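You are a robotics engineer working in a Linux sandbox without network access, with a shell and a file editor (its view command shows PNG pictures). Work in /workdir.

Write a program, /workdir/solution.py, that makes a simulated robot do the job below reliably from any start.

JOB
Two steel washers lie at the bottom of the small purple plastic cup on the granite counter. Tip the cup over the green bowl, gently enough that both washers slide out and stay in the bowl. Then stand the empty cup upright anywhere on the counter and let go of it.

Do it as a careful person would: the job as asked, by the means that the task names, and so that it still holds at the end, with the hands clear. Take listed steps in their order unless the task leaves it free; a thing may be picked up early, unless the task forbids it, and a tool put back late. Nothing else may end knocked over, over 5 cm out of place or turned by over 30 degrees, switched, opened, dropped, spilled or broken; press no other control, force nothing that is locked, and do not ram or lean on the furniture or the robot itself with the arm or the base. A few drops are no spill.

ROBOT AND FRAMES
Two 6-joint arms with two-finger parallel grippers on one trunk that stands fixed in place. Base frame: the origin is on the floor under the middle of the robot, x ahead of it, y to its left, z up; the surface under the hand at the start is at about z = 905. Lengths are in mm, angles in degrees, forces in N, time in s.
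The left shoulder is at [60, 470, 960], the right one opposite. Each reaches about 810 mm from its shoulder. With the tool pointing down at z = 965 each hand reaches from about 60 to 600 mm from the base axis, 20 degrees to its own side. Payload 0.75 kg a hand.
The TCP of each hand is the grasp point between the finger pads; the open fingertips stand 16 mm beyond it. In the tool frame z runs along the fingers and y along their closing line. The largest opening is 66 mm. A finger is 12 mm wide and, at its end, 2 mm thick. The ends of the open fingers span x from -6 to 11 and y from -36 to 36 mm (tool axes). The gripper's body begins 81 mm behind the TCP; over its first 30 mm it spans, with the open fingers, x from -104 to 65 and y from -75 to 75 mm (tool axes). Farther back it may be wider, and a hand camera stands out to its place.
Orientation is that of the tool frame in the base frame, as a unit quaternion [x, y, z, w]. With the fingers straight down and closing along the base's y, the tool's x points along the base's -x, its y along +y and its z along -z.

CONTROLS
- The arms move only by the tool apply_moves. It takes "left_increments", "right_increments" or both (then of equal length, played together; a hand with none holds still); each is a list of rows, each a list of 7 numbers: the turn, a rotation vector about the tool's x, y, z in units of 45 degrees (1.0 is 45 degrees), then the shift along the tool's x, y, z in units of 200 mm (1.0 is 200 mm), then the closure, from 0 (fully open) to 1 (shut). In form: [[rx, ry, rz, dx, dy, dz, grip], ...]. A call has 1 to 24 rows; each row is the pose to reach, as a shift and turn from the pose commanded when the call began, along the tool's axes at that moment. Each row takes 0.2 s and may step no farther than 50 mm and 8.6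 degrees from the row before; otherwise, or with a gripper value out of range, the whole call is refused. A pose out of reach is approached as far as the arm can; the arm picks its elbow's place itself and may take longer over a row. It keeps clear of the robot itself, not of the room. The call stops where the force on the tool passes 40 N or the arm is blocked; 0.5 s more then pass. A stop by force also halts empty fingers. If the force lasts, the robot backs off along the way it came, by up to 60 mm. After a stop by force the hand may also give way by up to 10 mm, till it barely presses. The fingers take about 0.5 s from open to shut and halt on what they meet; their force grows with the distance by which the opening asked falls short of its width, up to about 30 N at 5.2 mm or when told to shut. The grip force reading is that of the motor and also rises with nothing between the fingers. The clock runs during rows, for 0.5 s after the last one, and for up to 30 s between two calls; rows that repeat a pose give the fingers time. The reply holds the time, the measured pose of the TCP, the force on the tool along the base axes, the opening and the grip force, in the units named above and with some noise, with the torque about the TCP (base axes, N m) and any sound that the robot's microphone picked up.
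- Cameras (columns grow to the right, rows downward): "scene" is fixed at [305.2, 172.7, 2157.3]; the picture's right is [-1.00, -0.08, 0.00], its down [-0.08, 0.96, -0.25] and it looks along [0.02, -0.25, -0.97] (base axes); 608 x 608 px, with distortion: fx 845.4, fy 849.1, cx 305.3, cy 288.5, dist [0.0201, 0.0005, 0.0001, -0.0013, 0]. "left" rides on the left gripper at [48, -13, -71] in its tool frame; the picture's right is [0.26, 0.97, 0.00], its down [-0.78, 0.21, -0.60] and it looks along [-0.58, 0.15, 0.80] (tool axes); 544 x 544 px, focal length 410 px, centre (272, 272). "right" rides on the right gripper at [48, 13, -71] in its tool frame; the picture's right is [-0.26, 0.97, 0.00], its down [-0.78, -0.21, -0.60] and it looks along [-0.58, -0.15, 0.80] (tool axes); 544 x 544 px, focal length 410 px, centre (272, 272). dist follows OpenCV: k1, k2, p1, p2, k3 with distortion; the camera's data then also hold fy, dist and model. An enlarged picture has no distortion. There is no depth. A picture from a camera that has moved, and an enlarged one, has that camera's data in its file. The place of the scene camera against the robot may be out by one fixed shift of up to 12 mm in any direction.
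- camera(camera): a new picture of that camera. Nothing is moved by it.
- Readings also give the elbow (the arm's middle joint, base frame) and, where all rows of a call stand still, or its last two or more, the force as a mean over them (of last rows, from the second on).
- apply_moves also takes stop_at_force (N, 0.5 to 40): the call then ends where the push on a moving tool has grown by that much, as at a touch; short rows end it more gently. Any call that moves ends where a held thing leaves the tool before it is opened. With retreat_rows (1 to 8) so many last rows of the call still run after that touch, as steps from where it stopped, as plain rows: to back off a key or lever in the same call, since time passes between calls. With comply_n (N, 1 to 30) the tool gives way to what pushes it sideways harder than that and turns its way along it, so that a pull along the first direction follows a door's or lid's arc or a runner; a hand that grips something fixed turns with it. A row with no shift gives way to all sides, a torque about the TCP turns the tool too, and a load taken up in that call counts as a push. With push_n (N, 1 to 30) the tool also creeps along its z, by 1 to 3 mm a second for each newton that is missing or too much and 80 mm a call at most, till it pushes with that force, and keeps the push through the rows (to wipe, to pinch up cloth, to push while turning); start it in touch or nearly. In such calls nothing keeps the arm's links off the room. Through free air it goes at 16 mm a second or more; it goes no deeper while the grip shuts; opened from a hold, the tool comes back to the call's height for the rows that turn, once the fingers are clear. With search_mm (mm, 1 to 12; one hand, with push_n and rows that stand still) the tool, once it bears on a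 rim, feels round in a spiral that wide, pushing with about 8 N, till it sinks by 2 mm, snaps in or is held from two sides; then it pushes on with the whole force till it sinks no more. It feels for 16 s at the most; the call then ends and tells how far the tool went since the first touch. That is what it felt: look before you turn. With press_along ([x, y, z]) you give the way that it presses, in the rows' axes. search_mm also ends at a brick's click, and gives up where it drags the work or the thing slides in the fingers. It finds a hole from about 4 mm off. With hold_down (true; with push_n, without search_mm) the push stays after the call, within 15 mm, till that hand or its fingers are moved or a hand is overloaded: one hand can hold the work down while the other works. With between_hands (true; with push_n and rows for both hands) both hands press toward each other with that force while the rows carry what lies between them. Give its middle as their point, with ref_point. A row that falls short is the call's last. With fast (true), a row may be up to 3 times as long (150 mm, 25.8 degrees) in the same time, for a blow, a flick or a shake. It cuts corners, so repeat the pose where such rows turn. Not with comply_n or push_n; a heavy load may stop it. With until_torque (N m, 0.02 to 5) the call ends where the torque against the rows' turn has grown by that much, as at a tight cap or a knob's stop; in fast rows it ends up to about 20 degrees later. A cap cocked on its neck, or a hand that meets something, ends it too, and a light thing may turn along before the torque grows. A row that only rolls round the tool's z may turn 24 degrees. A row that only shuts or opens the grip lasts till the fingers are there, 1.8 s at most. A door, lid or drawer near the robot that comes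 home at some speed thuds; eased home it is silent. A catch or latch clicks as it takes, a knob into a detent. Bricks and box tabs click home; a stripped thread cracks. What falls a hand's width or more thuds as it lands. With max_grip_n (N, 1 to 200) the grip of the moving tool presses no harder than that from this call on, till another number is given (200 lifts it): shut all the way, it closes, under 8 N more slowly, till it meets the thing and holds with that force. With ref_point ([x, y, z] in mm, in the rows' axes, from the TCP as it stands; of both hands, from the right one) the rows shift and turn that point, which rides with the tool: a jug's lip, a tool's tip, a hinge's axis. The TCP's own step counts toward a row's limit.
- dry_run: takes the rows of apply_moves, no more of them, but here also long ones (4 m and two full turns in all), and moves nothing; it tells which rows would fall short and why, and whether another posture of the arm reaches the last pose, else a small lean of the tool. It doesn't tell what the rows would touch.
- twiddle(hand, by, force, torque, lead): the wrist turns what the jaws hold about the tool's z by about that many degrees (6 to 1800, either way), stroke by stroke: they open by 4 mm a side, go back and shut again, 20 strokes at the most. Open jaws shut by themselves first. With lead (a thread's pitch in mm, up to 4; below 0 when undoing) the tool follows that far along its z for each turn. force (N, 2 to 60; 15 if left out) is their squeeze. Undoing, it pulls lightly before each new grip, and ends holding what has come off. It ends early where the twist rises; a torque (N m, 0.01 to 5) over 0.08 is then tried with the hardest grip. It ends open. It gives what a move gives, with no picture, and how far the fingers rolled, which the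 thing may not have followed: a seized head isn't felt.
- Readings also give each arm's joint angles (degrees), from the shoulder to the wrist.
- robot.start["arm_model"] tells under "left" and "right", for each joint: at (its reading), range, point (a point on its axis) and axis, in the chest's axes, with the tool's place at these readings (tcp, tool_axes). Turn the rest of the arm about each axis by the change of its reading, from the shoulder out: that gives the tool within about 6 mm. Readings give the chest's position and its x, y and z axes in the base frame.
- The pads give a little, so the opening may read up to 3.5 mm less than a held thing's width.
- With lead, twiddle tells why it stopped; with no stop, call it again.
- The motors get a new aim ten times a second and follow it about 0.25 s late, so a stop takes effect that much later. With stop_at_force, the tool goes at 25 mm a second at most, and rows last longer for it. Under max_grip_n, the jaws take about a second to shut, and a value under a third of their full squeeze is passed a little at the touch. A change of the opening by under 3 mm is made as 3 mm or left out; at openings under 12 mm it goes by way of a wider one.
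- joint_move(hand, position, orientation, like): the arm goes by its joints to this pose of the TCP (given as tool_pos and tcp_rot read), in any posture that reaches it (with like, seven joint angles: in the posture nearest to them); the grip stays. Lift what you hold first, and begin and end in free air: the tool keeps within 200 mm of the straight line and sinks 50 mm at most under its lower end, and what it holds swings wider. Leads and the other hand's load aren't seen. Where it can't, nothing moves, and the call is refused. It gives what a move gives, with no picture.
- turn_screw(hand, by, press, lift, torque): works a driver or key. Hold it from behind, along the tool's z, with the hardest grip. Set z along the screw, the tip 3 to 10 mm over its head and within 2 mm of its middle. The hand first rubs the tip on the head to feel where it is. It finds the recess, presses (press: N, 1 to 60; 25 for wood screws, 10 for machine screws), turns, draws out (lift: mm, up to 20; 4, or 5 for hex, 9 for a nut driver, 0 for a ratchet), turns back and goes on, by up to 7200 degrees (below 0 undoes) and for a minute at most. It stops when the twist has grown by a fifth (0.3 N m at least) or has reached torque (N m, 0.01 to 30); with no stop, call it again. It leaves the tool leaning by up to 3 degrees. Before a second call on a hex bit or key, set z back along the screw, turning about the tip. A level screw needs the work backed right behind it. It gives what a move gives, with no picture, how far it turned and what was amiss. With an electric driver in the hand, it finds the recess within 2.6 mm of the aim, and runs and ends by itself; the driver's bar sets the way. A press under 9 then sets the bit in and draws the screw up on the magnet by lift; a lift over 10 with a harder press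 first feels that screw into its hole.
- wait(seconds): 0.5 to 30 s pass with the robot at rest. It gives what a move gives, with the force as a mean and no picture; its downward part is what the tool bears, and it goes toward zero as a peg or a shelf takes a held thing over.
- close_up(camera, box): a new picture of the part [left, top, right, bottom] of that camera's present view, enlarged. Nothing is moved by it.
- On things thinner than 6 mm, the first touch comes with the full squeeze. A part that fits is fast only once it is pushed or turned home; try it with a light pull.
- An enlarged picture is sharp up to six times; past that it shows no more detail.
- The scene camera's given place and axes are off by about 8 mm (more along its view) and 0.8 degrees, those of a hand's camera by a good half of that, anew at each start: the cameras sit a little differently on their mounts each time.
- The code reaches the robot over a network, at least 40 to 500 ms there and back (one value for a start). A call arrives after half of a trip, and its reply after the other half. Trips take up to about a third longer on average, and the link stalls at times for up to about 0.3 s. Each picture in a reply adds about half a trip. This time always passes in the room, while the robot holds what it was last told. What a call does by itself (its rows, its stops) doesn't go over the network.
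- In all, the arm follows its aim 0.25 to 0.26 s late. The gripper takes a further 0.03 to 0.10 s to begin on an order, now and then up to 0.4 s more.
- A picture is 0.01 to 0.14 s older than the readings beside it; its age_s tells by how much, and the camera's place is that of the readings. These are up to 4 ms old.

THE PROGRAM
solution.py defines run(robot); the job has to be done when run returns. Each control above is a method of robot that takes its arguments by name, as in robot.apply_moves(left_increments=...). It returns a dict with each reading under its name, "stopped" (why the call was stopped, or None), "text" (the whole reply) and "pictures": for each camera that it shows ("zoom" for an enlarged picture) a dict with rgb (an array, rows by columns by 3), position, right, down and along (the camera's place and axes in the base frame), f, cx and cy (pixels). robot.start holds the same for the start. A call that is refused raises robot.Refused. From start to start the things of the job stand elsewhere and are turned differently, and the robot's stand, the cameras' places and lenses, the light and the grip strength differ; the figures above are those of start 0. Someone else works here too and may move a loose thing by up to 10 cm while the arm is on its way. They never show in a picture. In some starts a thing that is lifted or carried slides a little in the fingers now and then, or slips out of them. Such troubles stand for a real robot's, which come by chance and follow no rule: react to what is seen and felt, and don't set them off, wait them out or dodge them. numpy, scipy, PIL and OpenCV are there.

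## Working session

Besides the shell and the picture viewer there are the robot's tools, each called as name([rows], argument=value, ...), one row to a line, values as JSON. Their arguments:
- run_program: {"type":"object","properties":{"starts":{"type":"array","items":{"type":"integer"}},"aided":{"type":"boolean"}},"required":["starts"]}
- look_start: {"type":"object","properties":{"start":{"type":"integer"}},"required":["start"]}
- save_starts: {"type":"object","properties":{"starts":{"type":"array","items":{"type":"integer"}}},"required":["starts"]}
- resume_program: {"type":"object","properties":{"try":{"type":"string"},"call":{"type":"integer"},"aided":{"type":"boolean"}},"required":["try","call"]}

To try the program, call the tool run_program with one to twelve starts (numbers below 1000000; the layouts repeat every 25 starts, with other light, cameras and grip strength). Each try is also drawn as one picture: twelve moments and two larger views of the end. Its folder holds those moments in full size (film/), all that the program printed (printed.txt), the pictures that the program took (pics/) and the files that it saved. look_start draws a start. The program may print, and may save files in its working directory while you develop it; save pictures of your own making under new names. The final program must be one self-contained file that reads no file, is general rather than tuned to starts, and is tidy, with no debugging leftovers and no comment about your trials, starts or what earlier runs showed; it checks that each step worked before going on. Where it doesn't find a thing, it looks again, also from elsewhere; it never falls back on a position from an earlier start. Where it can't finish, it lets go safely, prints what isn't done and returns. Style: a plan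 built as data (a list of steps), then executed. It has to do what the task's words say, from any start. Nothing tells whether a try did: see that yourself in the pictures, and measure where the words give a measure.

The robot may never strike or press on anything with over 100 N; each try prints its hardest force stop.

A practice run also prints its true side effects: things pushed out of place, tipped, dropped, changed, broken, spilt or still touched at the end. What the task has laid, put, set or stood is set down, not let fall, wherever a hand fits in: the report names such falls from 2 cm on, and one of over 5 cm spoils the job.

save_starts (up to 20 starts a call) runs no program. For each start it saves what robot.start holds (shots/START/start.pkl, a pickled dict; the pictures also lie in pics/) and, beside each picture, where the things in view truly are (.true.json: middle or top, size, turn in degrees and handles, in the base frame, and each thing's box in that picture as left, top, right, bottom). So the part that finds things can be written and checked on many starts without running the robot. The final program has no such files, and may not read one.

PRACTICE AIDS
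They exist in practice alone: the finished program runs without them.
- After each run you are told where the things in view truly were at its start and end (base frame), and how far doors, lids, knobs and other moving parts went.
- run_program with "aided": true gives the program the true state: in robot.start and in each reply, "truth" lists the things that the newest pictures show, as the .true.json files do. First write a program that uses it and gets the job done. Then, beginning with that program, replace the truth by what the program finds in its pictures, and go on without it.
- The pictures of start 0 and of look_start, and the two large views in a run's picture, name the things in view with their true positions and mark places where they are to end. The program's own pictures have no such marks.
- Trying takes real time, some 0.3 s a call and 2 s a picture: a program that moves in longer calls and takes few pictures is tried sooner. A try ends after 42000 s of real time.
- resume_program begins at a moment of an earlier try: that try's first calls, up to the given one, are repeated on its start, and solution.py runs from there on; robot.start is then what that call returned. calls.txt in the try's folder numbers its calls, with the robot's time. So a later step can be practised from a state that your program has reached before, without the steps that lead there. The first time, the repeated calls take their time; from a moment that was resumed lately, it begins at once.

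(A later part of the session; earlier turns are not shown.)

```bash
cd /workdir && ls && cat build.sh && wc -l main.py job.py && cat main.py
```

```text
b1.npy
b1.py
b2.py
b3.py
b4.py
body.py
build.sh
c1.py
col.py
dump.py
e1.py
exp1.py
exp2.py
f1.py
f2.py
fing.py
job.py
kin.py
lib.py
m1.py
main.py
mont.py
pics
runs
s1.py
sc1.py
sc2.py
shim.py
shim2.py
shots
shp.py
solution.py
start0
summ.py
t1.py
t2.py
t3.py
trk.py
trk2.py
vis.py
w1.py
w2.py
w3.py
w4.py
#!/bin/sh
# build.sh final | dev [shim]
cd /workdir
if [ "$1" = final ]; then cat main.py job.py | grep -v '#D$' > solution.py; else cat main.py job.py ${2:-shim.py} > solution.py; fi
python3 -c "import solution" && wc -l solution.py
  610 main.py
  355 job.py
  965 total
"""Tip the washers from the purple cup into the green bowl, then stand the cup on the counter.

The cup is taken from the side with the hand camera on top, where it looks into the cup.
Half a roll of the wrist then turns the cup's mouth down, low over the middle of the bowl.
Lengths are in mm, angles in degrees. A pose is a 4 x 4 matrix, a path an array of poses.
The pose of the cup or the bowl has its origin in the foot and its z along the axis.
"""
import cv2
import numpy as np
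from scipy.ndimage import map_coordinates
from scipy.optimize import least_squares
from scipy.spatial.transform import Rotation

UP = np.array([0.0, 0.0, 1.0])
LEVEL = np.array([1.0, 1.0, 0.0])
COUNTER_Z = 914.0

# The things, as rings of (height, radius).
CUP_HEIGHT = 85.0
CUP = np.array([(0.0, 21.0), (CUP_HEIGHT, 27.5)])
BOWL = np.array([(16.0, 36.0), (60.0, 74.5)])
CUP_FLOOR = 6.0
WASHER_AREA = 390.0

# The hand in its tool frame, one half of it: a finger's outline, and spheres (x, y, z, radius).
FINGER = np.array([(-14.6, 36.2, -24), (-1.9, 33, 16), (7.8, 33, 16), (7.8, 34.8, 16), (13.4, 44.2, -9)])
HALF_HAND = np.array([
    (3, 35, 10, 8), (0, 40, -20, 16), (15, 43, -52, 16), (-16, 43, -52, 16),
    (8, 62, -90, 18), (-12, 62, -90, 18), (15, 25, -92, 18), (-22, 25, -92, 18),
    (54, 14, -84, 13), (-97, 12, -103, 12), (-106, 12, -116, 12), (-72, 10, -120, 20),
    (0, 0, -130, 38), (0, 0, -200, 40)], float)
HAND = np.vstack([HALF_HAND, HALF_HAND * [1, -1, 1, 1]])

GRIP_HEIGHT = 58.0
GRIP_FORCE = 12.0
GRIP_PITCHES = (33.0, 42.0, 52.0)
PAD = np.array([2.0, 0.0, 1.0])
HEADING_OFFSETS = np.array([12, 20, 30, 42, 55, 70, -12, -20, -30, -42, -55, -70])
APPROACH = ((55.0, 95.0), (54.0, 40.0), (24.0, 16.0), (0.0, 0.0))   # behind and above the grip
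CUP_VIEW = np.array([-66.0, 0.0, 43.0])         # where the right hand has the top of a thing to look into it
BOWL_VIEW = np.array([-100.0, -20.0, 80.0])
POUR_TILTS = (113.0, 130.0)
MARGIN = 15.0
CENTRED = 15.0                                  # a thing's tilt is only trusted in a picture this well aimed
RELAY_COST = 3.5
ATTEMPTS = 7

# How far the joints rest from their command when they fall and rise; refined from the readings.
LAG = np.array([(0.2, 0.0, 0.4, 0.0, 0.3, 0.4), (-0.1, -1.5, -0.4, 0.0, -0.1, -0.2)])
SHOULDER_LAG_PER_MM = np.array([0.0043, 0.0028])


class Trouble(Exception):
    """A step did not work."""


# ---------------------------------------------------------------- geometry

def unit(v):
    return v / np.linalg.norm(v, axis=-1, keepdims=True)


def turn(axis, degrees):
    vector = np.multiply.outer(np.radians(degrees), np.eye(3)["xyz".index(axis)])
    return Rotation.from_rotvec(vector).as_matrix()


def swing(a, b):
    """The smallest turn that takes direction a to direction b."""
    a, b = unit(a), unit(b)
    return Rotation.from_quat([*np.cross(a, b), 1 + a @ b]).as_matrix()


def make_pose(position, axes=np.eye(3)):
    shape = np.broadcast_shapes(np.shape(position)[:-1], np.shape(axes)[:-2])
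    pose = np.tile(np.eye(4), shape + (1, 1))
    pose[..., :3, :3], pose[..., :3, 3] = axes, position
    return pose


def shifted(pose, shift):
    return make_pose(pose[..., :3, 3] + shift, pose[..., :3, :3])


def carried(pose, points):
    """Points given in a pose's frame, in the outer frame."""
    return points @ np.swapaxes(pose[..., :3, :3], -1, -2) + pose[..., None, :3, 3]


def tilt(pose):
    return np.degrees(np.arccos(np.clip(pose[..., 2, 2], -1, 1)))


def upright(pose):
    return make_pose(pose[:3, 3])


def mouth(cup):
    return cup[..., :3, 3] + CUP_HEIGHT * cup[..., :3, 2]


def grip_pitch(held):
    """How far down the fingers point when the cup that they hold is upright."""
    return np.degrees(np.arctan2(-held[2, 2], held[0, 2]))


def aim(heading, pitch, roll=180.0):
    """Tool axes for fingers that point to a heading and down by pitch; roll 180 has the camera on top."""
    return turn("z", heading) @ turn("y", pitch) @ turn("x", roll) @ turn("y", 90.0)


def bearing(vector):
    return np.degrees(np.arctan2(vector[..., 1], vector[..., 0]))


def line(start, end, mm=15.0, degrees=4.0):
    """A straight path in steps of at most that size, without its start."""
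    shift = end[:3, 3] - start[:3, 3]
    twist = Rotation.from_matrix(end[:3, :3] @ start[:3, :3].T).as_rotvec()
    count = int(max(np.linalg.norm(shift) / mm, np.degrees(np.linalg.norm(twist)) / degrees)) + 1
    part = np.arange(1, count + 1)[:, None] / count
    return make_pose(start[:3, 3] + part * shift, Rotation.from_rotvec(part * twist).as_matrix() @ start[:3, :3])


def rings(shape, count=48):
    angles = np.linspace(0, 2 * np.pi, count, endpoint=False)
    return np.vstack([np.c_[r * np.cos(angles), r * np.sin(angles), np.full(count, h)] for h, r in shape])


def hand_with(held):
    """The spheres of the hand and of the cup that it holds."""
    points = carried(held, rings(np.linspace(*CUP, 4), 12))
    return np.vstack([HAND, np.c_[points, np.ones(len(points))]])


def lift_needed(path, spheres, floor, things):
    """How far each pose must rise to keep its margin over the counter and the (shape, pose) things."""
    centres, radii = carried(path, spheres[:, :3]), spheres[:, 3] + MARGIN
    lowest = np.broadcast_to(radii, centres.shape[:-1])
    for shape, pose in things:
        distance = np.linalg.norm(centres[..., :2] - pose[:2, 3], axis=-1)
        for height, radius in np.linspace(*shape, 7):
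            room = radii ** 2 - (distance - radius) ** 2
            lowest = np.maximum(lowest, np.where(room > 0, height + np.sqrt(np.abs(room)), 0))
    return (floor + lowest - centres[..., 2]).max(axis=-1)


def ramped(lift, slope):
    """The lowest heights above these that change by at most slope a step."""
    steps = np.arange(len(lift))
    return (lift - slope * np.abs(steps - steps[:, None])).max(axis=1)


# ---------------------------------------------------------------- vision

class View:
    """A picture without distortion, and its camera."""

    def __init__(self, picture):
        self.rgb = np.asarray(picture["rgb"], np.uint8)
        self.position = np.array(picture["position"], float)
        self.axes = np.array([picture["right"], picture["down"], picture["along"]], float).T
        self.focal = np.array([picture["f"], picture.get("fy", picture["f"])], float)
        self.centre = np.array([picture["cx"], picture["cy"]], float) - 0.5
        if picture.get("dist") is not None:
            lens = np.vstack([np.c_[np.diag(self.focal), self.centre], UP])
            self.rgb = cv2.undistort(self.rgb, lens, np.array(picture["dist"], float))
        self.smooth = cv2.GaussianBlur(self.rgb.astype(np.float32), (0, 0), 1.0)

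    def project(self, points):
        local = (points - self.position) @ self.axes
        return local[..., :2] / np.maximum(local[..., 2:], 5.0) * self.focal + self.centre

    def ray(self, pixel):
        return self.axes @ np.append((pixel - self.centre) / self.focal, 1.0)


def purple(view):
    r, g, b = cv2.split(view.smooth)
    level = np.maximum(r, b) + 15
    return (b - g > 0.13 * level) & (r - g > 0.08 * level) & (b > 0.75 * r)


def green(view):
    r, g, b = cv2.split(view.smooth)
    return (g - b > 0.3 * (g + 15)) & (g > 0.99 * r) & (r > b)


def outside(points, cloud):
    """How far each pixel lies outside the convex hull of a cloud of pixels."""
    corners = cloud[cv2.convexHull(cloud.astype(np.float32), returnPoints=False)[:, 0]]
    edges = np.roll(corners, -1, axis=0) - corners
    normals = unit(np.c_[edges[:, 1], -edges[:, 0]])
    return (points @ normals.T - np.sum(corners * normals, axis=1)).max(axis=-1)


def patches(view, colour, gap):
    """The (pixels, sharp outer edge) of a colour's largest patches; those less than gap apart count as one."""
    mask = cv2.morphologyEx(colour(view).astype(np.uint8), cv2.MORPH_OPEN, np.ones((3, 3), np.uint8))
    contrast = cv2.morphologyEx(np.log(view.smooth + 15), cv2.MORPH_GRADIENT, np.ones((7, 7), np.uint8))
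    sharp = np.pad(contrast.max(axis=2)[4:-4, 4:-4] > 0.22, 4)
    count, labels = cv2.connectedComponents(cv2.dilate(mask, np.ones((gap, gap), np.uint8)))
    areas = np.bincount(labels[mask > 0], minlength=count)
    for label in np.argsort(-areas)[:3]:
        if areas[label] < 120:
            return
        patch = mask * (labels == label)
        edge = np.vstack(cv2.findContours(patch, cv2.RETR_EXTERNAL, cv2.CHAIN_APPROX_NONE)[0])[:, 0]
        edge = edge[sharp[edge[:, 1], edge[:, 0]]].astype(float)
        if len(edge) > 30:
            yield np.argwhere(patch)[::1 + areas[label] // 1500, ::-1], edge[::1 + len(edge) // 400]


def misfit(edge, cloud):
    """How far each edge pixel lies from a model's outline or from its rim, the cloud's second half."""
    whole, rim = outside(edge, cloud), outside(edge, cloud[len(cloud) // 2:])
    return np.where(np.abs(rim) < np.abs(whole), rim, whole)


def support(pixels, edge, cloud):
    """The share of a model's round along which edge pixels lie; none if much of the patch lies beyond it."""
    slack = 1.2 + 0.008 * np.ptp(cloud, axis=0).min()
    if np.mean(outside(pixels, cloud) > 2 * slack) > 0.15:
        return 0.0
    spokes = edge[np.abs(misfit(edge, cloud)) < slack] - (cloud.min(axis=0) + cloud.max(axis=0)) / 2
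    return len(np.unique(bearing(spokes) // 10)) / 36


def find_level(view, colour, shape, plane, least=0.45, gap=7):
    """The pose of a thing on a plane, tried at its origin first; None if too little of its round shows."""
    model, camera = rings(shape), (view.position - plane[:3, 3]) @ plane[:3, :3]

    def cloud(place):
        return view.project(carried(plane, model + [*place, 0]))

    for pixels, edge in patches(view, colour, gap):
        edge = edge[outside(edge, edge) > -2.0]
        ray = view.ray(edge.mean(axis=0)) @ plane[:3, :3]
        if ray[2] > -0.1:
            continue
        guess = (camera + ray * (shape[:, 0].mean() - camera[2]) / ray[2])[:2]
        grid = guess + np.mgrid[-11:12, -11:12].reshape(2, -1).T * shape[-1, 1] / 10
        slack = max(5.0, np.ptp(cloud(guess), axis=0).min() / 25)
        distances = np.array([outside(edge, cloud(place)) for place in grid])
        best = grid[np.abs(np.clip(distances, -slack, 3 * slack)).sum(axis=1).argmin()]
        for start in (np.zeros(2), best):
            place = least_squares(lambda p: outside(edge, cloud(p)), start, loss="cauchy", max_nfev=40).x
            if support(pixels, edge, cloud(place)) > least:
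                return plane @ make_pose([*place, 0])
    return None


def find_near(view, colour, shape, expected, stiffness=0.5):
    """A thing's full pose from its outline at close range, or None; stiffness holds its axis."""
    model, height = rings(shape), shape[-1, 0]

    def pose(values):
        axes = expected[:3, :3] @ Rotation.from_rotvec([*values[3:], 0], degrees=True).as_matrix()
        return make_pose(values[:3] - height * axes[:, 2], axes)

    def cloud(values):
        return view.project(carried(pose(values), model))

    def fit(edge, guess, measure):
        return least_squares(lambda v: np.r_[measure(edge, cloud(v)), np.repeat(stiffness * v[3:], 20) / 20],
                             guess, loss="cauchy", f_scale=1.5, max_nfev=40)

    start = np.r_[expected[:3, 3] + height * expected[:3, 2], 0, 0]
    depth = (start[:3] - view.position) @ view.axes[:, 2]
    for pixels, edge in patches(view, colour, 15):
        hull = edge[outside(edge, edge) > -2.0]
        across = depth * (view.ray(hull.mean(axis=0)) - view.ray(cloud(start).mean(axis=0)))
        guesses = [start, *(fit(hull, guess, outside).x for guess in (start, start + np.r_[across, 0, 0]))]
        best = min((fit(edge, guess, misfit) for guess in guesses), key=lambda result: result.cost).x
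        if support(pixels, edge, cloud(best)) > 0.3:
            return make_pose(pose(best)[:3, 3], swing(UP, pose(best)[:3, 2]))
    return None


def top_view(view, pose, height, radius):
    """The picture as seen from above in a plane of a thing, one pixel a millimetre."""
    grid = np.moveaxis(np.mgrid[-radius:radius + 1, -radius:radius + 1], 0, -1)
    pixels = view.project(carried(pose, np.dstack([grid, np.full(grid.shape[:2], height)])))
    return cv2.remap(view.smooth, pixels.astype(np.float32), None, cv2.INTER_LINEAR)


def disc(radius, size):
    return np.hypot(*np.mgrid[-size:size + 1, -size:size + 1]) <= radius


def washer_in_cup(view, cup):
    """Whether the middle of the cup's dark floor is covered by something bright."""
    shade = top_view(view, cup, CUP_FLOOR, 17)[..., 1] + 3
    return np.percentile(shade[disc(10, 17)], 65) > 3.2 * np.percentile(shade[disc(17, 17)], 15)


def steel_in_bowl(view, bowl):
    """The grey area on the bowl's green floor, in washers."""
    _, g, b = cv2.split(top_view(view, bowl, BOWL[0, 0] + 2, 42) + 1)
    grey = disc(42, 42) & (b / g > np.median(b / g) + 0.25)
    return cv2.morphologyEx(grey.astype(np.uint8), cv2.MORPH_OPEN, disc(2, 2).astype(np.uint8)).sum() / WASHER_AREA


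def free_places(view, sample, size=440, step=35):
    """Places with bare counter all round them, known by its colour and grain in the strip through a sample place."""
    r, g, b = cv2.split(np.log(top_view(view, make_pose(sample), 0.0, size) + 15))
    looks = cv2.blur(np.dstack([g, r - b, r - g, np.abs(np.gradient(g, axis=1))]), (40, 5))
    looks[..., 3] = np.log(looks[..., 3] + 1e-3)
    middle = slice(size - 300, size + 300)
    usual = np.median(looks[size - 10:size + 40, middle], axis=(0, 1))
    unlike = (np.abs(looks - usual) / [0.45, 0.15, 0.08, 0.5]).max(axis=2)
    past_edge = np.flatnonzero((unlike[:size - 20, middle] < 1).mean(axis=1) < 0.15)
    bare = cv2.morphologyEx((unlike < 2).astype(np.uint8), cv2.MORPH_CLOSE, np.ones((15, 1), np.uint8))
    bare[:past_edge.max(initial=0) + 15] = 0
    free = cv2.erode(bare, disc(45, 45).astype(np.uint8), borderValue=0)
    return sample + np.insert(np.argwhere(free[::step, ::step]) * step - size, 2, 0, axis=1)


def mount_error(view, tool):
    """How far a hand camera sits from its given place (tool axes), from where it sees the open fingers."""
    shade = np.clip(view.rgb.astype(np.float32).mean(axis=2), 55, 110)
    error = np.zeros(3)
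    for step, reach, blur, gap in ((1.5, 10, 4.0, 6.0), (0.4, 5, 1.5, 2.5)):
        image = cv2.GaussianBlur(shade, (0, 0), blur)
        span = slice(-reach, reach + 1)
        grid = error + step * np.mgrid[span, span, span].reshape(3, -1).T
        contrast = np.zeros(len(grid))
        for side in (-1, 1):
            for corner, count in ((0, 24), (1, 10), (3, 16)):
                points = np.linspace(FINGER[corner], FINGER[corner + 1], count) * [1, side, 1]
                pixels = view.project(carried(tool, points - grid[:, None]))
                normal = side * unit(pixels[:, -1:] - pixels[:, :1])[..., ::-1] * [1, -1]
                for sign in (1, -1):
                    columns, rows = np.moveaxis(pixels + sign * gap * normal, -1, 0)
                    contrast += sign * map_coordinates(image, [rows, columns], order=1, mode="nearest").sum(axis=1)
        error = grid[contrast.argmax()]
    return error


# ---------------------------------------------------------------- arms

class Arm:
    """One arm: its kinematics, its readings and its moves."""

    def __init__(self, robot, side):
        self.robot, self.side = robot, side
        model = robot.start["arm_model"][side]
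        points = np.array(model["point"])
        self.sense = np.sign(model["axis"][0][2])
        links = (points[[3, 5]] - points[[1, 3]]) @ turn("z", self.sense * model["at"][0])
        slopes = bearing(links[:, [0, 2]])
        self.shoulder = points[1] + robot.start["chest position"]
        self.upper, self.fore = np.linalg.norm(links, axis=1)
        self.hand = np.linalg.norm(model["tcp"] - points[5])
        self.zeros = model["at"][1] + slopes[0], model["at"][3] - slopes[0] + slopes[1]
        self.limits = np.delete(np.array(model["range"]), 2, axis=0)
        self.lag, self.rising = LAG.copy(), np.zeros(6, int)
        self.closure = 0.0
        self.mount_errors = []
        self.read(robot.start)
        self.goal = self.command = self.pose
        self.rest = make_pose(self.shoulder + [240, 0, 220], aim(0.0, 90.0, 0.0))

    def joints(self, path):
        """The six joint angles for each pose, and how far the arm is from full stretch."""
        wrist = path[:, :3, 3] - self.hand * path[:, :3, 2] - self.shoulder
        span = np.linalg.norm(wrist, axis=1)
        rise = np.degrees(np.arcsin(wrist[:, 2] / span))

        def corner(near, far):
            return np.degrees(np.arccos(np.clip((near ** 2 + span ** 2 - far ** 2) / (2 * near * span), -1, 1)))

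        upper, fore = rise + corner(self.upper, self.fore), rise - corner(self.fore, self.upper)
        local = turn("y", fore) @ turn("z", -bearing(wrist)) @ path[:, :3, :3] @ turn("y", -90.0)
        angles = np.c_[self.sense * bearing(wrist), self.zeros[0] - upper, self.zeros[1] + upper - fore,
                       self.sense * np.degrees(np.arctan2(local[:, 1, 0], -local[:, 2, 0])),
                       np.degrees(np.arccos(np.clip(local[:, 0, 0], -1, 1))),
                       self.sense * np.degrees(np.arctan2(local[:, 0, 1], local[:, 0, 2]))]
        return angles, self.upper + self.fore - span

    def poses(self, angles):
        """The pose of the tool for each row of joint angles."""
        upper = turn("z", self.sense * angles[:, 0]) @ turn("y", angles[:, 1] - self.zeros[0])
        fore = upper @ turn("y", angles[:, 2] - self.zeros[1])
        axes = fore @ turn("x", self.sense * angles[:, 3]) @ aim(0.0, angles[:, 4], self.sense * angles[:, 5])
        wrist = self.shoulder + self.upper * upper[:, :, 0] + self.fore * fore[:, :, 0]
        return make_pose(wrist + self.hand * axes[:, :, 2], axes)

    def strain(self, path):
        """A cost for coming near full stretch, a straight wrist or a joint's end; infinite beyond."""
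        angles, slack = self.joints(path)
        room = np.minimum(angles - self.limits[:, 0], self.limits[:, 1] - angles).min()
        slack, bend = slack.min(), angles[:, 4].min()
        if slack < 8 or bend < 14 or room < 6 or np.abs(np.diff(angles, axis=0)).max(initial=0) > 60:
            return np.inf
        return np.sum(np.maximum(0, [(70 - slack) / 30, (40 - bend) / 12, (30 - room) / 14]) ** 2)

    def headings(self, place):
        return bearing(place - self.shoulder) + HEADING_OFFSETS

    def read(self, reply):
        axes = Rotation.from_quat(reply[self.side + "_tcp_rot"]).as_matrix()
        self.pose = make_pose(reply[self.side + "_tool_pos"], axes)
        self.angles = np.delete(reply[self.side + "_joint angles"], 2)
        self.width = reply[self.side + "_gripper_width"]
        self.force = np.array(reply.get(self.side + "_mean force", reply[self.side + "_contact_force"]))

    def send(self, path, **options):
        """Command these poses as they are; a stop on the way is trouble."""
        path = np.concatenate([line(a, b, 48.0, 8.3) for a, b in zip([self.command, *path], path)])
        for first in range(0, len(path), 24):
            part = path[first:first + 24]
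            steps = np.linalg.inv(self.command) @ part
            turns = Rotation.from_matrix(steps[:, :3, :3]).as_rotvec(degrees=True)
            rows = np.c_[turns / 45, steps[:, :3, 3] / 200, np.full(len(part), self.closure)]
            reply = self.robot.apply_moves(**{self.side + "_increments": rows.tolist()}, **options)
            self.read(reply)
            if reply["stopped"]:
                self.read(self.robot.wait(seconds=1.5))
                self.goal = self.command = self.pose
                raise Trouble(f"the {self.side} arm was stopped: {reply['stopped']}")
            self.command = part[-1]

    def follow(self, path):
        """Move along a path, with each joint's command led ahead by what its friction holds it back."""
        for part in np.array_split(path, len(path) // 24 + 1):
            wanted = self.joints(part)[0]
            reach = np.linalg.norm((part[:, :3, 3] - 100 * part[:, :3, 2] - self.shoulder)[:, :2], axis=1)
            commands, last, turned_at = wanted.copy(), self.angles, self.angles
            for row, command, distance in zip(wanted, commands, reach):
                moves = np.abs(row - last) > 0.12
                rising = np.where(moves, row > last, self.rising)
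                turned_at = np.where(rising != self.rising, last, turned_at)
                self.rising, last = rising, np.where(moves, row, last)
                command -= self.lag[rising, range(6)]
                command[1] -= SHOULDER_LAG_PER_MM[rising[1]] * distance
            self.send(self.poses(commands))
            self.goal = part[-1]
            error = self.angles - wanted[-1]
            driven = (np.abs(last - turned_at) > 0.4) | ((error < 0) == self.rising)
            self.lag[self.rising, range(6)] += np.where(driven, 0.7 * np.clip(error, -1.5, 1.5), 0)

    def go(self, target, mm=15.0):
        """Go straight to a pose and settle there."""
        self.follow(line(self.goal, target, mm))
        for _ in range(2):
            if np.linalg.norm(target[:3, 3] - self.pose[:3, 3]) > 2.5:
                self.follow(target[None])

    def travel(self, target):
        """Go to a pose by turning all joints evenly, with the whole hand higher than the cup."""
        ends = self.joints(np.array([self.goal, target]))[0]
        change = ends[1] - ends[0]
        path = self.poses(np.linspace(*ends, int(max(np.linalg.norm(change) / 6, np.abs(change[:3]).max() / 3)) + 2))
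        lift = np.maximum(lift_needed(path, HAND, COUNTER_Z + CUP_HEIGHT + 30, []), 0)
        lift[[0, -1]] = 0
        self.follow(shifted(path, np.outer(lift, UP))[1:])

    def park(self):
        if np.linalg.norm((self.goal - self.rest)[:3, 3]) > 80:
            self.travel(self.rest)

    def is_low(self):
        """Whether any part of the hand is down among the things on the counter."""
        return lift_needed(self.goal, HAND, COUNTER_Z + CUP_HEIGHT + 15, []) > 0

    def lower_to_touch(self):
        """Lower in small steps until the hand stalls or slides down the cup's taper, then ease off."""
        heights, width = [self.pose[2, 3]], self.width
        while len(heights) < 4 or (heights[-4] - heights[-1] > 2.3 and self.width > width - 1.5):
            if len(heights) > 20:
                self.goal = self.pose
                raise Trouble("nothing was felt under the hand")
            self.send([shifted(self.command, -2.0 * UP)] * 2)
            heights.append(self.pose[2, 3])
        self.send([shifted(self.command, 5.0 * UP)])
        self.goal = self.pose

    def draw_back(self):
        """Leave the way the hand approaches a grip."""
        ahead = turn("z", bearing(self.goal[:3, 2]))[:, 0]
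        stations = [shifted(self.goal, above * UP - behind * ahead) for behind, above in APPROACH[::-1]]
        self.follow(np.concatenate([line(a, b, 9.0) for a, b in zip(stations, stations[1:])]))

    def grip(self, closure):
        self.closure = closure
        self.send([self.command] * 5, max_grip_n=GRIP_FORCE)

    def look(self):
        """A picture of the hand camera, whose place is corrected whenever the fingers are open and free."""
        view = View(self.robot.camera(camera=self.side)["pictures"][self.side])
        if not self.mount_errors or (self.closure == 0 and not self.is_low()):
            self.mount_errors.append(mount_error(view, self.pose))
            print("mount", self.mount_errors[-1])  #D
        view.position += self.pose[:3, :3] @ np.median(self.mount_errors, axis=0)
        return view


# ---------------------------------------------------------------- motion planning

def cheapest(choices):
    return min((c for c in choices if np.isfinite(c[0])), key=lambda c: c[0], default=None)


def bowl_zone(bowl):
    """The bowl as an obstacle, with room for an error in its place."""
    return [(BOWL, bowl), (BOWL + [0, 12], bowl)]


def look_pose(arm, thing, shape, heading):
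    """The tool's pose from which the hand camera looks down into a thing."""
    axes, view = aim(heading, GRIP_PITCHES[0]), CUP_VIEW if shape is CUP else BOWL_VIEW
    return thing @ make_pose(shape[-1, 0] * UP - axes @ (view * [1, arm.sense, 1]), axes)


def approach_path(cup, heading, pitch):
    """The stations from behind and above the cup down to the grip."""
    axes, ahead = aim(heading, pitch), turn("z", heading)[:, 0]
    grip = GRIP_HEIGHT * UP - axes @ PAD
    return cup @ make_pose([grip - behind * ahead + above * UP for behind, above in APPROACH], axes)


def grip_cost(arm, cup, bowl, heading, pitch):
    path = np.concatenate([[look_pose(arm, cup, CUP, heading)], approach_path(cup, heading, pitch)])
    cost = arm.strain(path) + (pitch - GRIP_PITCHES[0]) / 4
    if np.isfinite(cost) and lift_needed(path, HAND, cup[2, 3], bowl_zone(bowl)).max() <= 0:
        return cost
    return np.inf


def grip_choices(arm, cup, bowl, pitches=GRIP_PITCHES):
    """The (cost, heading, pitch) of the ways for an arm to take or leave the cup, the best first."""
    choices = [(grip_cost(arm, cup, bowl, heading, pitch), heading, pitch)
               for pitch in pitches for heading in arm.headings(cup[:3, 3])]
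    return sorted(choice for choice in choices if np.isfinite(choice[0]))


def carry_path(start, end, held, bowl):
    """Up from start, across with the cup clear of the counter and the bowl, and down to end."""
    across = np.concatenate([[start], line(start, end, 14.0, 3.0)])
    lift = lift_needed(across, hand_with(held), bowl[2, 3] + 5, bowl_zone(bowl))
    across = shifted(across, np.outer(ramped(np.maximum(lift, 0), 14.0), UP))
    return np.concatenate([line(start, across[0], 8.0), across[1:], line(across[-1], end, 8.0)])


def tipping_path(arm, held, bowl, heading, most):
    """From upright to a tilt of most, with the mouth as low over the bowl's middle as the hand allows."""
    pitch = grip_pitch(held)
    way = np.sign(arm.sense * arm.joints(look_pose(arm, bowl, BOWL, heading)[None])[0][0, 5])
    rolls = way * np.r_[np.arange(180, 84, -6.0), np.arange(84, 30, -2.0), np.arange(30, -1, -5.0)]
    rise = max(0.0, 2 * pitch + most - 180)
    axes = aim(heading, pitch - rise * np.clip(1 - np.abs(rolls) / 84, 0, 1), rolls)
    path = make_pose(-8.0 * turn("z", heading)[:, 0] - axes @ mouth(held), axes)
    lift = lift_needed(path, hand_with(held), 0.0, [(BOWL, np.eye(4))])
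    lift[0] = max(lift[0], CUP_HEIGHT + BOWL[-1, 0] + MARGIN + 8)
    return bowl @ shifted(path, np.outer(ramped(lift, 5.0), UP))


def pour_choice(arm, start, held, bowl, headings):
    """The (cost, heading, carry path) of the best way to pour for an arm that holds the cup; or None."""
    choices = []
    for heading in headings:
        tipping = tipping_path(arm, held, bowl, heading, POUR_TILTS[0])
        cost = arm.strain(np.concatenate([[look_pose(arm, bowl, BOWL, heading)], tipping]))
        if np.isfinite(cost):
            carry = carry_path(start, tipping[0], held, bowl)
            choices.append((cost + arm.strain(np.concatenate([carry, tipping])) + 0.02 * len(carry), heading, carry))
    return cheapest(choices)


def direct_choice(arms, cup, bowl):
    """The (cost, arm, heading, pitch, heading to pour) of the best grip that also allows pouring; or None."""
    best = (np.inf,)
    for arm in arms:
        if np.linalg.norm(bowl[:3, 3] - arm.shoulder) > arm.upper + arm.fore + arm.hand:
            continue
        for cost, heading, pitch in grip_choices(arm, cup, bowl):
            if cost < best[0]:
                grip = approach_path(cup, heading, pitch)[-1]
                pour = pour_choice(arm, grip, np.linalg.inv(grip) @ cup, bowl, arm.headings(bowl[:3, 3]))
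                if pour and cost + pour[0] < best[0]:
                    best = (cost + pour[0], arm, heading, pitch, pour[1])
    return cheapest([best])


def stand_choice(arm, start, held, spot, bowl, pitch):
    """The (cost, heading) of the best way for an arm that holds the cup to stand it on a spot; or None."""
    choices = []
    for cost, heading, _ in grip_choices(arm, spot, bowl, [pitch]):
        carry = carry_path(start, approach_path(spot, heading, pitch)[-1], held, bowl)
        choices.append((cost + arm.strain(carry) + abs(heading - bearing(start[:3, 2])) / 100, heading))
    return cheapest(choices)


def relay_choice(arms, cup, bowl, spots):
    """The (cost, arm, heading, pitch, spot) for first moving the cup to where it can be poured from."""
    choices = []
    for spot in spots:
        onward = direct_choice(arms, spot, bowl)
        if onward is None:
            continue
        for arm in arms:
            for cost, heading, pitch in grip_choices(arm, cup, bowl)[:4]:
                grip = approach_path(cup, heading, pitch)[-1]
                stand = stand_choice(arm, grip, np.linalg.inv(grip) @ cup, spot, bowl, pitch)
                if stand:
                    choices.append((RELAY_COST + cost + stand[0] + 2 * onward[0], arm, heading, pitch, spot))
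        if len(choices) >= 24:
            break
    return cheapest(choices)
```

```bash
cd /workdir && cat job.py
```

```text
# ---------------------------------------------------------------- the job

class Thing:
    """The cup or the bowl: how it looks, and where it was last seen standing."""

    def __init__(self, name, shape, colour):
        self.name, self.shape, self.colour = name, shape, colour
        self.pose = None
        self.offset = np.zeros(3)       # from where the scene camera has it to where the hand has it
        self.measured = False

    def top(self, pose):
        return pose[:3, 3] + self.shape[-1, 0] * pose[:3, 2]

    def sight(self, view, guess=(0.0, 0.0)):
        """Its pose in a distant picture, or None."""
        return find_level(view, self.colour, self.shape, make_pose([*guess, COUNTER_Z]))

    def track(self, scene):
        """Whether the scene camera shows that it has been moved; its pose then follows."""
        place = self.pose[:3, 3] - self.offset
        pose = self.sight(scene, place[:2])
        if pose is None or np.linalg.norm((pose[:3, 3] - place) * LEVEL) < 20:
            return False
        self.pose = shifted(self.pose, (pose[:3, 3] - place) * LEVEL)
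        return True

    def measure(self, view, within):
        """Take its pose from a hand camera's picture, and return the change of its place."""
        pose = find_near(view, self.colour, self.shape, self.pose)
        if pose is None:
            raise Trouble(f"the hand camera does not show the {self.name}")
        off_centre = self.top(pose) - self.top(self.pose)
        print(self.name, self.top(pose), pose[:3, 2] * 57.3, off_centre)  #D
        if np.linalg.norm(off_centre) > CENTRED:
            pose = shifted(self.pose, off_centre)
        if np.linalg.norm(off_centre) > within or tilt(pose) > 18:
            raise Trouble(f"the {self.name} does not stand where it did")
        change, self.pose = (pose - self.pose)[:3, 3], pose
        return change


class Job:
    """What is known of the cup and the bowl, and the steps that work on them."""

    def __init__(self, robot):
        self.robot = robot
        self.arms = [Arm(robot, side) for side in ("left", "right")]
        self.cup, self.bowl = Thing("cup", CUP, purple), Thing("bowl", BOWL, green)
        self.free = None                        # free places on the counter, as the scene camera has them
        self.arm = self.heading = self.pitch = self.pour_heading = None
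        self.relay_spot = None                  # where the cup must go first, if no arm can do all
        self.held = None                        # the cup in the tool frame
        self.pours = 0
        self.stands = self.empty = self.steel = None    # as last seen; None when not known

    def done(self):
        return bool(self.pours and self.empty and self.stands and self.steel is not None)

    def shortcomings(self):
        steel = self.steel or 0.0
        return [text for missing, text in (
            (not self.pours, "the cup has not been tipped over the bowl"),
            (not self.empty, "the cup has not been seen empty"),
            (steel < 0.6, "no washer has been seen in the bowl"),
            (0.6 <= steel < 1.15, "only one washer shows in the bowl; the other may be under it or on edge"),
            (not self.stands, "the cup has not been seen standing free on the counter")) if missing]

    # Seeing

    def scene(self):
        return View(self.robot.camera(camera="scene")["pictures"]["scene"])

    def vantages(self):
        """Each (picture, whether of the scene camera), with the hands moving out over the counter in turn."""
        yield self.scene(), True
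        for arm in self.arms:
            for ahead, inward, heading in ((240, 120, 35.0), (280, 330, 20.0)):
                place = arm.shoulder + [ahead, arm.sense * inward, 260]
                arm.travel(make_pose(place, aim(arm.sense * heading, 90.0, 0.0)))
                yield self.scene(), True
                yield arm.look(), False
            arm.travel(arm.rest)

    def look_into(self, thing, heading):
        """Centre the hand camera over a thing, measure the thing from there and return the picture."""
        for _ in range(4):
            self.arm.travel(look_pose(self.arm, thing.pose, thing.shape, heading))
            scene = self.scene()
            if self.cup.track(scene) | self.bowl.track(scene) and not self.empty:
                raise Trouble("something has been moved")
            view = self.arm.look()
            change = thing.measure(view, 80.0)
            thing.offset, thing.measured = thing.offset + change, True
            for other in (self.cup, self.bowl):
                if not other.measured:
                    other.offset, other.pose = other.offset + change, shifted(other.pose, change)
            if np.linalg.norm(change) <= CENTRED:
                return view
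        raise Trouble(f"the hand camera could not be centred over the {thing.name}")

    def bowl_by_cup(self):
        """Where the bowl stands for a hand that is at the cup."""
        return shifted(upright(self.bowl.pose), self.cup.offset - self.bowl.offset)

    def spots(self, wish=None):
        """The cup's last place and other free ones, by their distance from that or from a spot wished for."""
        cup, bowl = self.cup.pose[:3, 3], self.bowl_by_cup()[:3, 3]
        places = np.vstack([cup, self.free + self.cup.offset])
        places = places[np.linalg.norm((places - bowl)[:, :2], axis=1) > BOWL[-1, 1] + CUP[-1, 1] + MARGIN]
        return make_pose(places[np.argsort(np.linalg.norm(places - (cup if wish is None else wish[:3, 3]), axis=1))])

    def holding(self):
        return self.held is not None and 2 * CUP[0, 1] - 6 < self.arm.width < 2 * CUP[-1, 1] + 4

    def check_hold(self):
        """Make sure that the cup is in the fingers, note how it sits there and return the picture."""
        if not self.holding():
            raise Trouble("the cup is not in the fingers")
        view = self.arm.look()
        cup = find_near(view, purple, CUP, self.arm.pose @ self.held)
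        if cup is not None:
            self.held = np.linalg.inv(self.arm.pose) @ cup
            print("held", mouth(self.held), self.held[:3, 2] * 57.3, "centre", cup[:3, 3] + 42.5 * cup[:3, 2], tilt(cup).round(1))  #D
        else:  #D
            print("Held unseen")  #D
        return view

    # Steps

    def survey(self):
        """Find the cup, the bowl and the free counter afresh, from elsewhere too if need be."""
        missing, overview = [self.cup, self.bowl], None
        for view, fixed in self.vantages():
            overview = overview or view
            for thing in missing[:]:
                pose = thing.sight(view)
                if pose is not None:
                    thing.offset, thing.measured = thing.offset * LEVEL, False
                    thing.pose = shifted(pose, thing.offset * fixed)
                    missing.remove(thing)
            if not missing:
                places = np.array([thing.pose[:3, 3] - thing.offset for thing in (self.cup, self.bowl)])
                self.free = free_places(overview, np.array([places[:, 0].min(), places[:, 1].mean(), COUNTER_Z]))
                print("survey", self.cup.pose[:3, 3], self.bowl.pose[:3, 3])  #D
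                return
        raise Trouble(f"no picture shows the {missing[0].name} standing on the counter")

    def choose_grip(self):
        """Choose the arm and its grip, and park the other arm."""
        cup, bowl = self.cup.pose, self.bowl_by_cup()
        choice = direct = direct_choice(self.arms, cup, bowl)
        if direct is None or direct[0] > RELAY_COST + 1:
            choice = cheapest(filter(None, [direct, relay_choice(self.arms, cup, bowl, self.spots())]))
        if choice is None:
            raise Trouble("no arm can bring the cup to the bowl")
        _, self.arm, self.heading, self.pitch, onward = choice
        self.pour_heading, self.relay_spot = (onward, None) if choice is direct else (None, onward)
        print("plan", round(choice[0], 1), choice[1].side, np.array(choice[2:4]), round(onward) if choice is direct else onward[:3, 3])  #D
        for arm in self.arms:
            if arm is not self.arm:
                arm.park()

    def look_into_bowl(self):
        self.steel = steel_in_bowl(self.look_into(self.bowl, self.pour_heading), self.bowl.pose)
        print("steel", round(self.steel, 2))  #D

    def look_into_cup(self):
        self.empty = not washer_in_cup(self.look_into(self.cup, self.heading), self.cup.pose)
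        self.stands = True
        print("empty", self.empty)  #D

    def close_in(self):
        """Go down round the cup station by station, steering by the hand camera."""
        arm, cup = self.arm, self.cup
        for station in range(len(APPROACH)):
            path = approach_path(upright(cup.pose), self.heading, self.pitch)
            if lift_needed(path, HAND, cup.pose[2, 3], [(BOWL, self.bowl_by_cup())]).max() > 6:
                raise Trouble("the way to the cup is not free")
            path = approach_path(cup.pose, self.heading, self.pitch)
            if arm.joints(path)[1].min() < 2:
                raise Trouble("the cup is out of reach")
            arm.go(path[station], 10.0)
            cup.offset = cup.offset + cup.measure(arm.look(), 20.0)
            if station == 1 and self.bowl.track(self.scene()):
                raise Trouble("the bowl has been moved")
        grip = approach_path(cup.pose, self.heading, self.pitch)[-1]
        if np.linalg.norm((grip - arm.pose)[:3, 3]) > 3:
            arm.go(grip, 10.0)

    def pick_up(self):
        arm = self.arm
        arm.grip(1.0)
        self.held, self.stands = np.linalg.inv(arm.pose) @ self.cup.pose, None
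        self.check_hold()
        arm.follow(line(arm.goal, shifted(arm.goal, 20 * UP), 5.0))
        self.check_hold()

    def carry_to_bowl(self):
        """Carry the cup upright to over the bowl, following the bowl if it is moved."""
        arm, bowl = self.arm, self.bowl
        bowl.track(self.scene())
        for _ in range(3):
            choice = (pour_choice(arm, arm.goal, self.held, bowl.pose, [self.pour_heading])
                      or pour_choice(arm, arm.goal, self.held, bowl.pose, arm.headings(bowl.pose[:3, 3])))
            if choice is None:
                raise Trouble("this arm cannot pour into the bowl")
            _, self.pour_heading, carry = choice
            print("pour", choice[:2], bowl.pose[:3, 3])  #D
            arm.follow(carry)
            view = self.check_hold()
            if not bowl.track(self.scene()):
                seen = find_level(view, green, BOWL, bowl.pose, 0.1, 301)
                if seen is None:
                    raise Trouble("the bowl is not under the cup")
                shift = (seen - bowl.pose)[:3, 3] * LEVEL
                bowl.pose = shifted(bowl.pose, shift)
                print("under", shift)  #D
                if np.linalg.norm(shift) < CENTRED:
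                    return
        raise Trouble("the cup could not be brought over the bowl")

    def tip(self):
        """Tip the cup, slowly from where the washers may begin to slide, and right it again."""
        arm, bowl = self.arm, self.bowl
        base = shifted(bowl.pose, max(0.0, (self.cup.pose - bowl.pose)[2, 3]) * UP)   # the higher of the two feet

        def tipping():
            paths = [tipping_path(arm, self.held, base, self.pour_heading, most) for most in POUR_TILTS]
            return paths[1 if self.pours and np.isfinite(arm.strain(paths[1])) else 0]

        def cup_tilt(tool):
            return tilt(np.linalg.inv(base) @ tool @ self.held)

        path = tipping()
        arm.go(path[0], 10.0)
        brink = np.argmax(cup_tilt(path) > 60)
        arm.follow(path[1:brink])
        self.check_hold()
        if bowl.track(self.scene()):
            raise Trouble("the bowl has been moved")
        path, self.empty, self.steel = tipping(), None, None
        for part in np.array_split(path[brink:], 3):
            arm.follow(part)
            self.check_hold()
        reached = cup_tilt(arm.pose)
        arm.follow(shifted(tipping()[np.r_[len(path) - 1:brink:-2, brink:-1:-1]], 12 * UP))
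        if reached < 95:
            raise Trouble(f"the cup was tipped by only {reached:.0f} degrees")
        self.pours += 1
        self.check_hold()

    def set_down(self):
        """Carry the cup to the first spot that the arm can serve, and lower it onto the counter."""
        self.bowl.track(self.scene())
        arm, bowl = self.arm, self.bowl_by_cup()

        def pitch():
            return max(grip_pitch(self.held), GRIP_PITCHES[0])

        def standing(height):
            axes = self.cup.pose[:3, :3] @ aim(self.heading, pitch())
            return make_pose(spot[:3, 3] + height * UP - axes @ self.held[:3, 3], axes)

        for spot in self.spots(self.relay_spot):
            choice = stand_choice(arm, arm.goal, self.held, spot, bowl, pitch())
            if choice:
                break
        else:
            raise Trouble("there is no free spot for the cup")
        self.heading = choice[1]
        arm.follow(carry_path(arm.goal, standing(22), self.held, bowl))
        self.check_hold()
        arm.follow(np.concatenate([line(arm.goal, standing(18), 4.0), line(standing(18), standing(6), 3.0)]))
        arm.lower_to_touch()
        self.check_hold()
        self.cup.pose = arm.pose @ self.held

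    def let_go(self):
        """Open, draw back the way the hand came, and check that the cup stands."""
        self.open_and_leave()
        self.cup.measure(self.arm.look(), 25.0)
        self.stands = True

    def open_and_leave(self):
        if self.arm.closure > 0:
            self.arm.grip(0.0)
        self.held = None
        self.arm.draw_back()


# ---------------------------------------------------------------- the plan

def search_plan(job):
    return [("find the cup and the bowl", job.survey),
            ("choose a grip", job.choose_grip)]


def work_plan(job):
    take = [("look into the cup", job.look_into_cup),
            ("close in on the cup", job.close_in),
            ("pick up the cup", job.pick_up)]
    if job.relay_spot is not None:
        return [*take,
                ("move the cup within reach", job.set_down),
                ("let go of the cup", job.let_go)]
    return [("look into the bowl", job.look_into_bowl),
            *take,
            ("carry the cup to the bowl", job.carry_to_bowl),
            ("tip the cup", job.tip),
            ("set the cup down", job.set_down),
            ("let go of the cup", job.let_go),
            ("check that the cup is empty", job.look_into_cup),
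            ("check that the washers are in the bowl", job.look_into_bowl)]


def exit_plan(job):
    """The steps that leave the cup on the counter and the hands clear, from wherever the work ended."""
    steps = []
    if job.holding():
        steps.append(("set the cup down", job.set_down))
    if job.arm and (job.held is not None or job.arm.is_low()):
        steps.append(("free the hand", job.open_and_leave))
    return steps + [(f"park the {arm.side} arm", arm.park) for arm in job.arms]


def execute(job, plan, until=lambda: False):
    """Carry out (name, step) pairs in order; false if one of them failed."""
    for name, step in plan:
        if until():
            break
        try:
            print("==", name)  #D
            step()
        except (Trouble, ValueError, job.robot.Refused) as trouble:
            print(f"Could not {name}: {trouble}.")
            return False
    return True


def run(robot):
    job, vain_searches = Job(robot), 0
    for _ in range(ATTEMPTS):
        if execute(job, search_plan(job)):
            execute(job, work_plan(job), until=job.done)
        else:
            vain_searches += 1
        clear = any(execute(job, exit_plan(job)) for _ in range(3))
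        if job.done() or not clear or vain_searches == 3:
            break
    shortcomings = job.shortcomings() + ([] if clear else ["the hands could not be brought clear"])
    print("Not done: " + "; ".join(shortcomings) + "." if shortcomings else
          "Done: both washers are in the bowl and the empty cup stands on the counter.")
```

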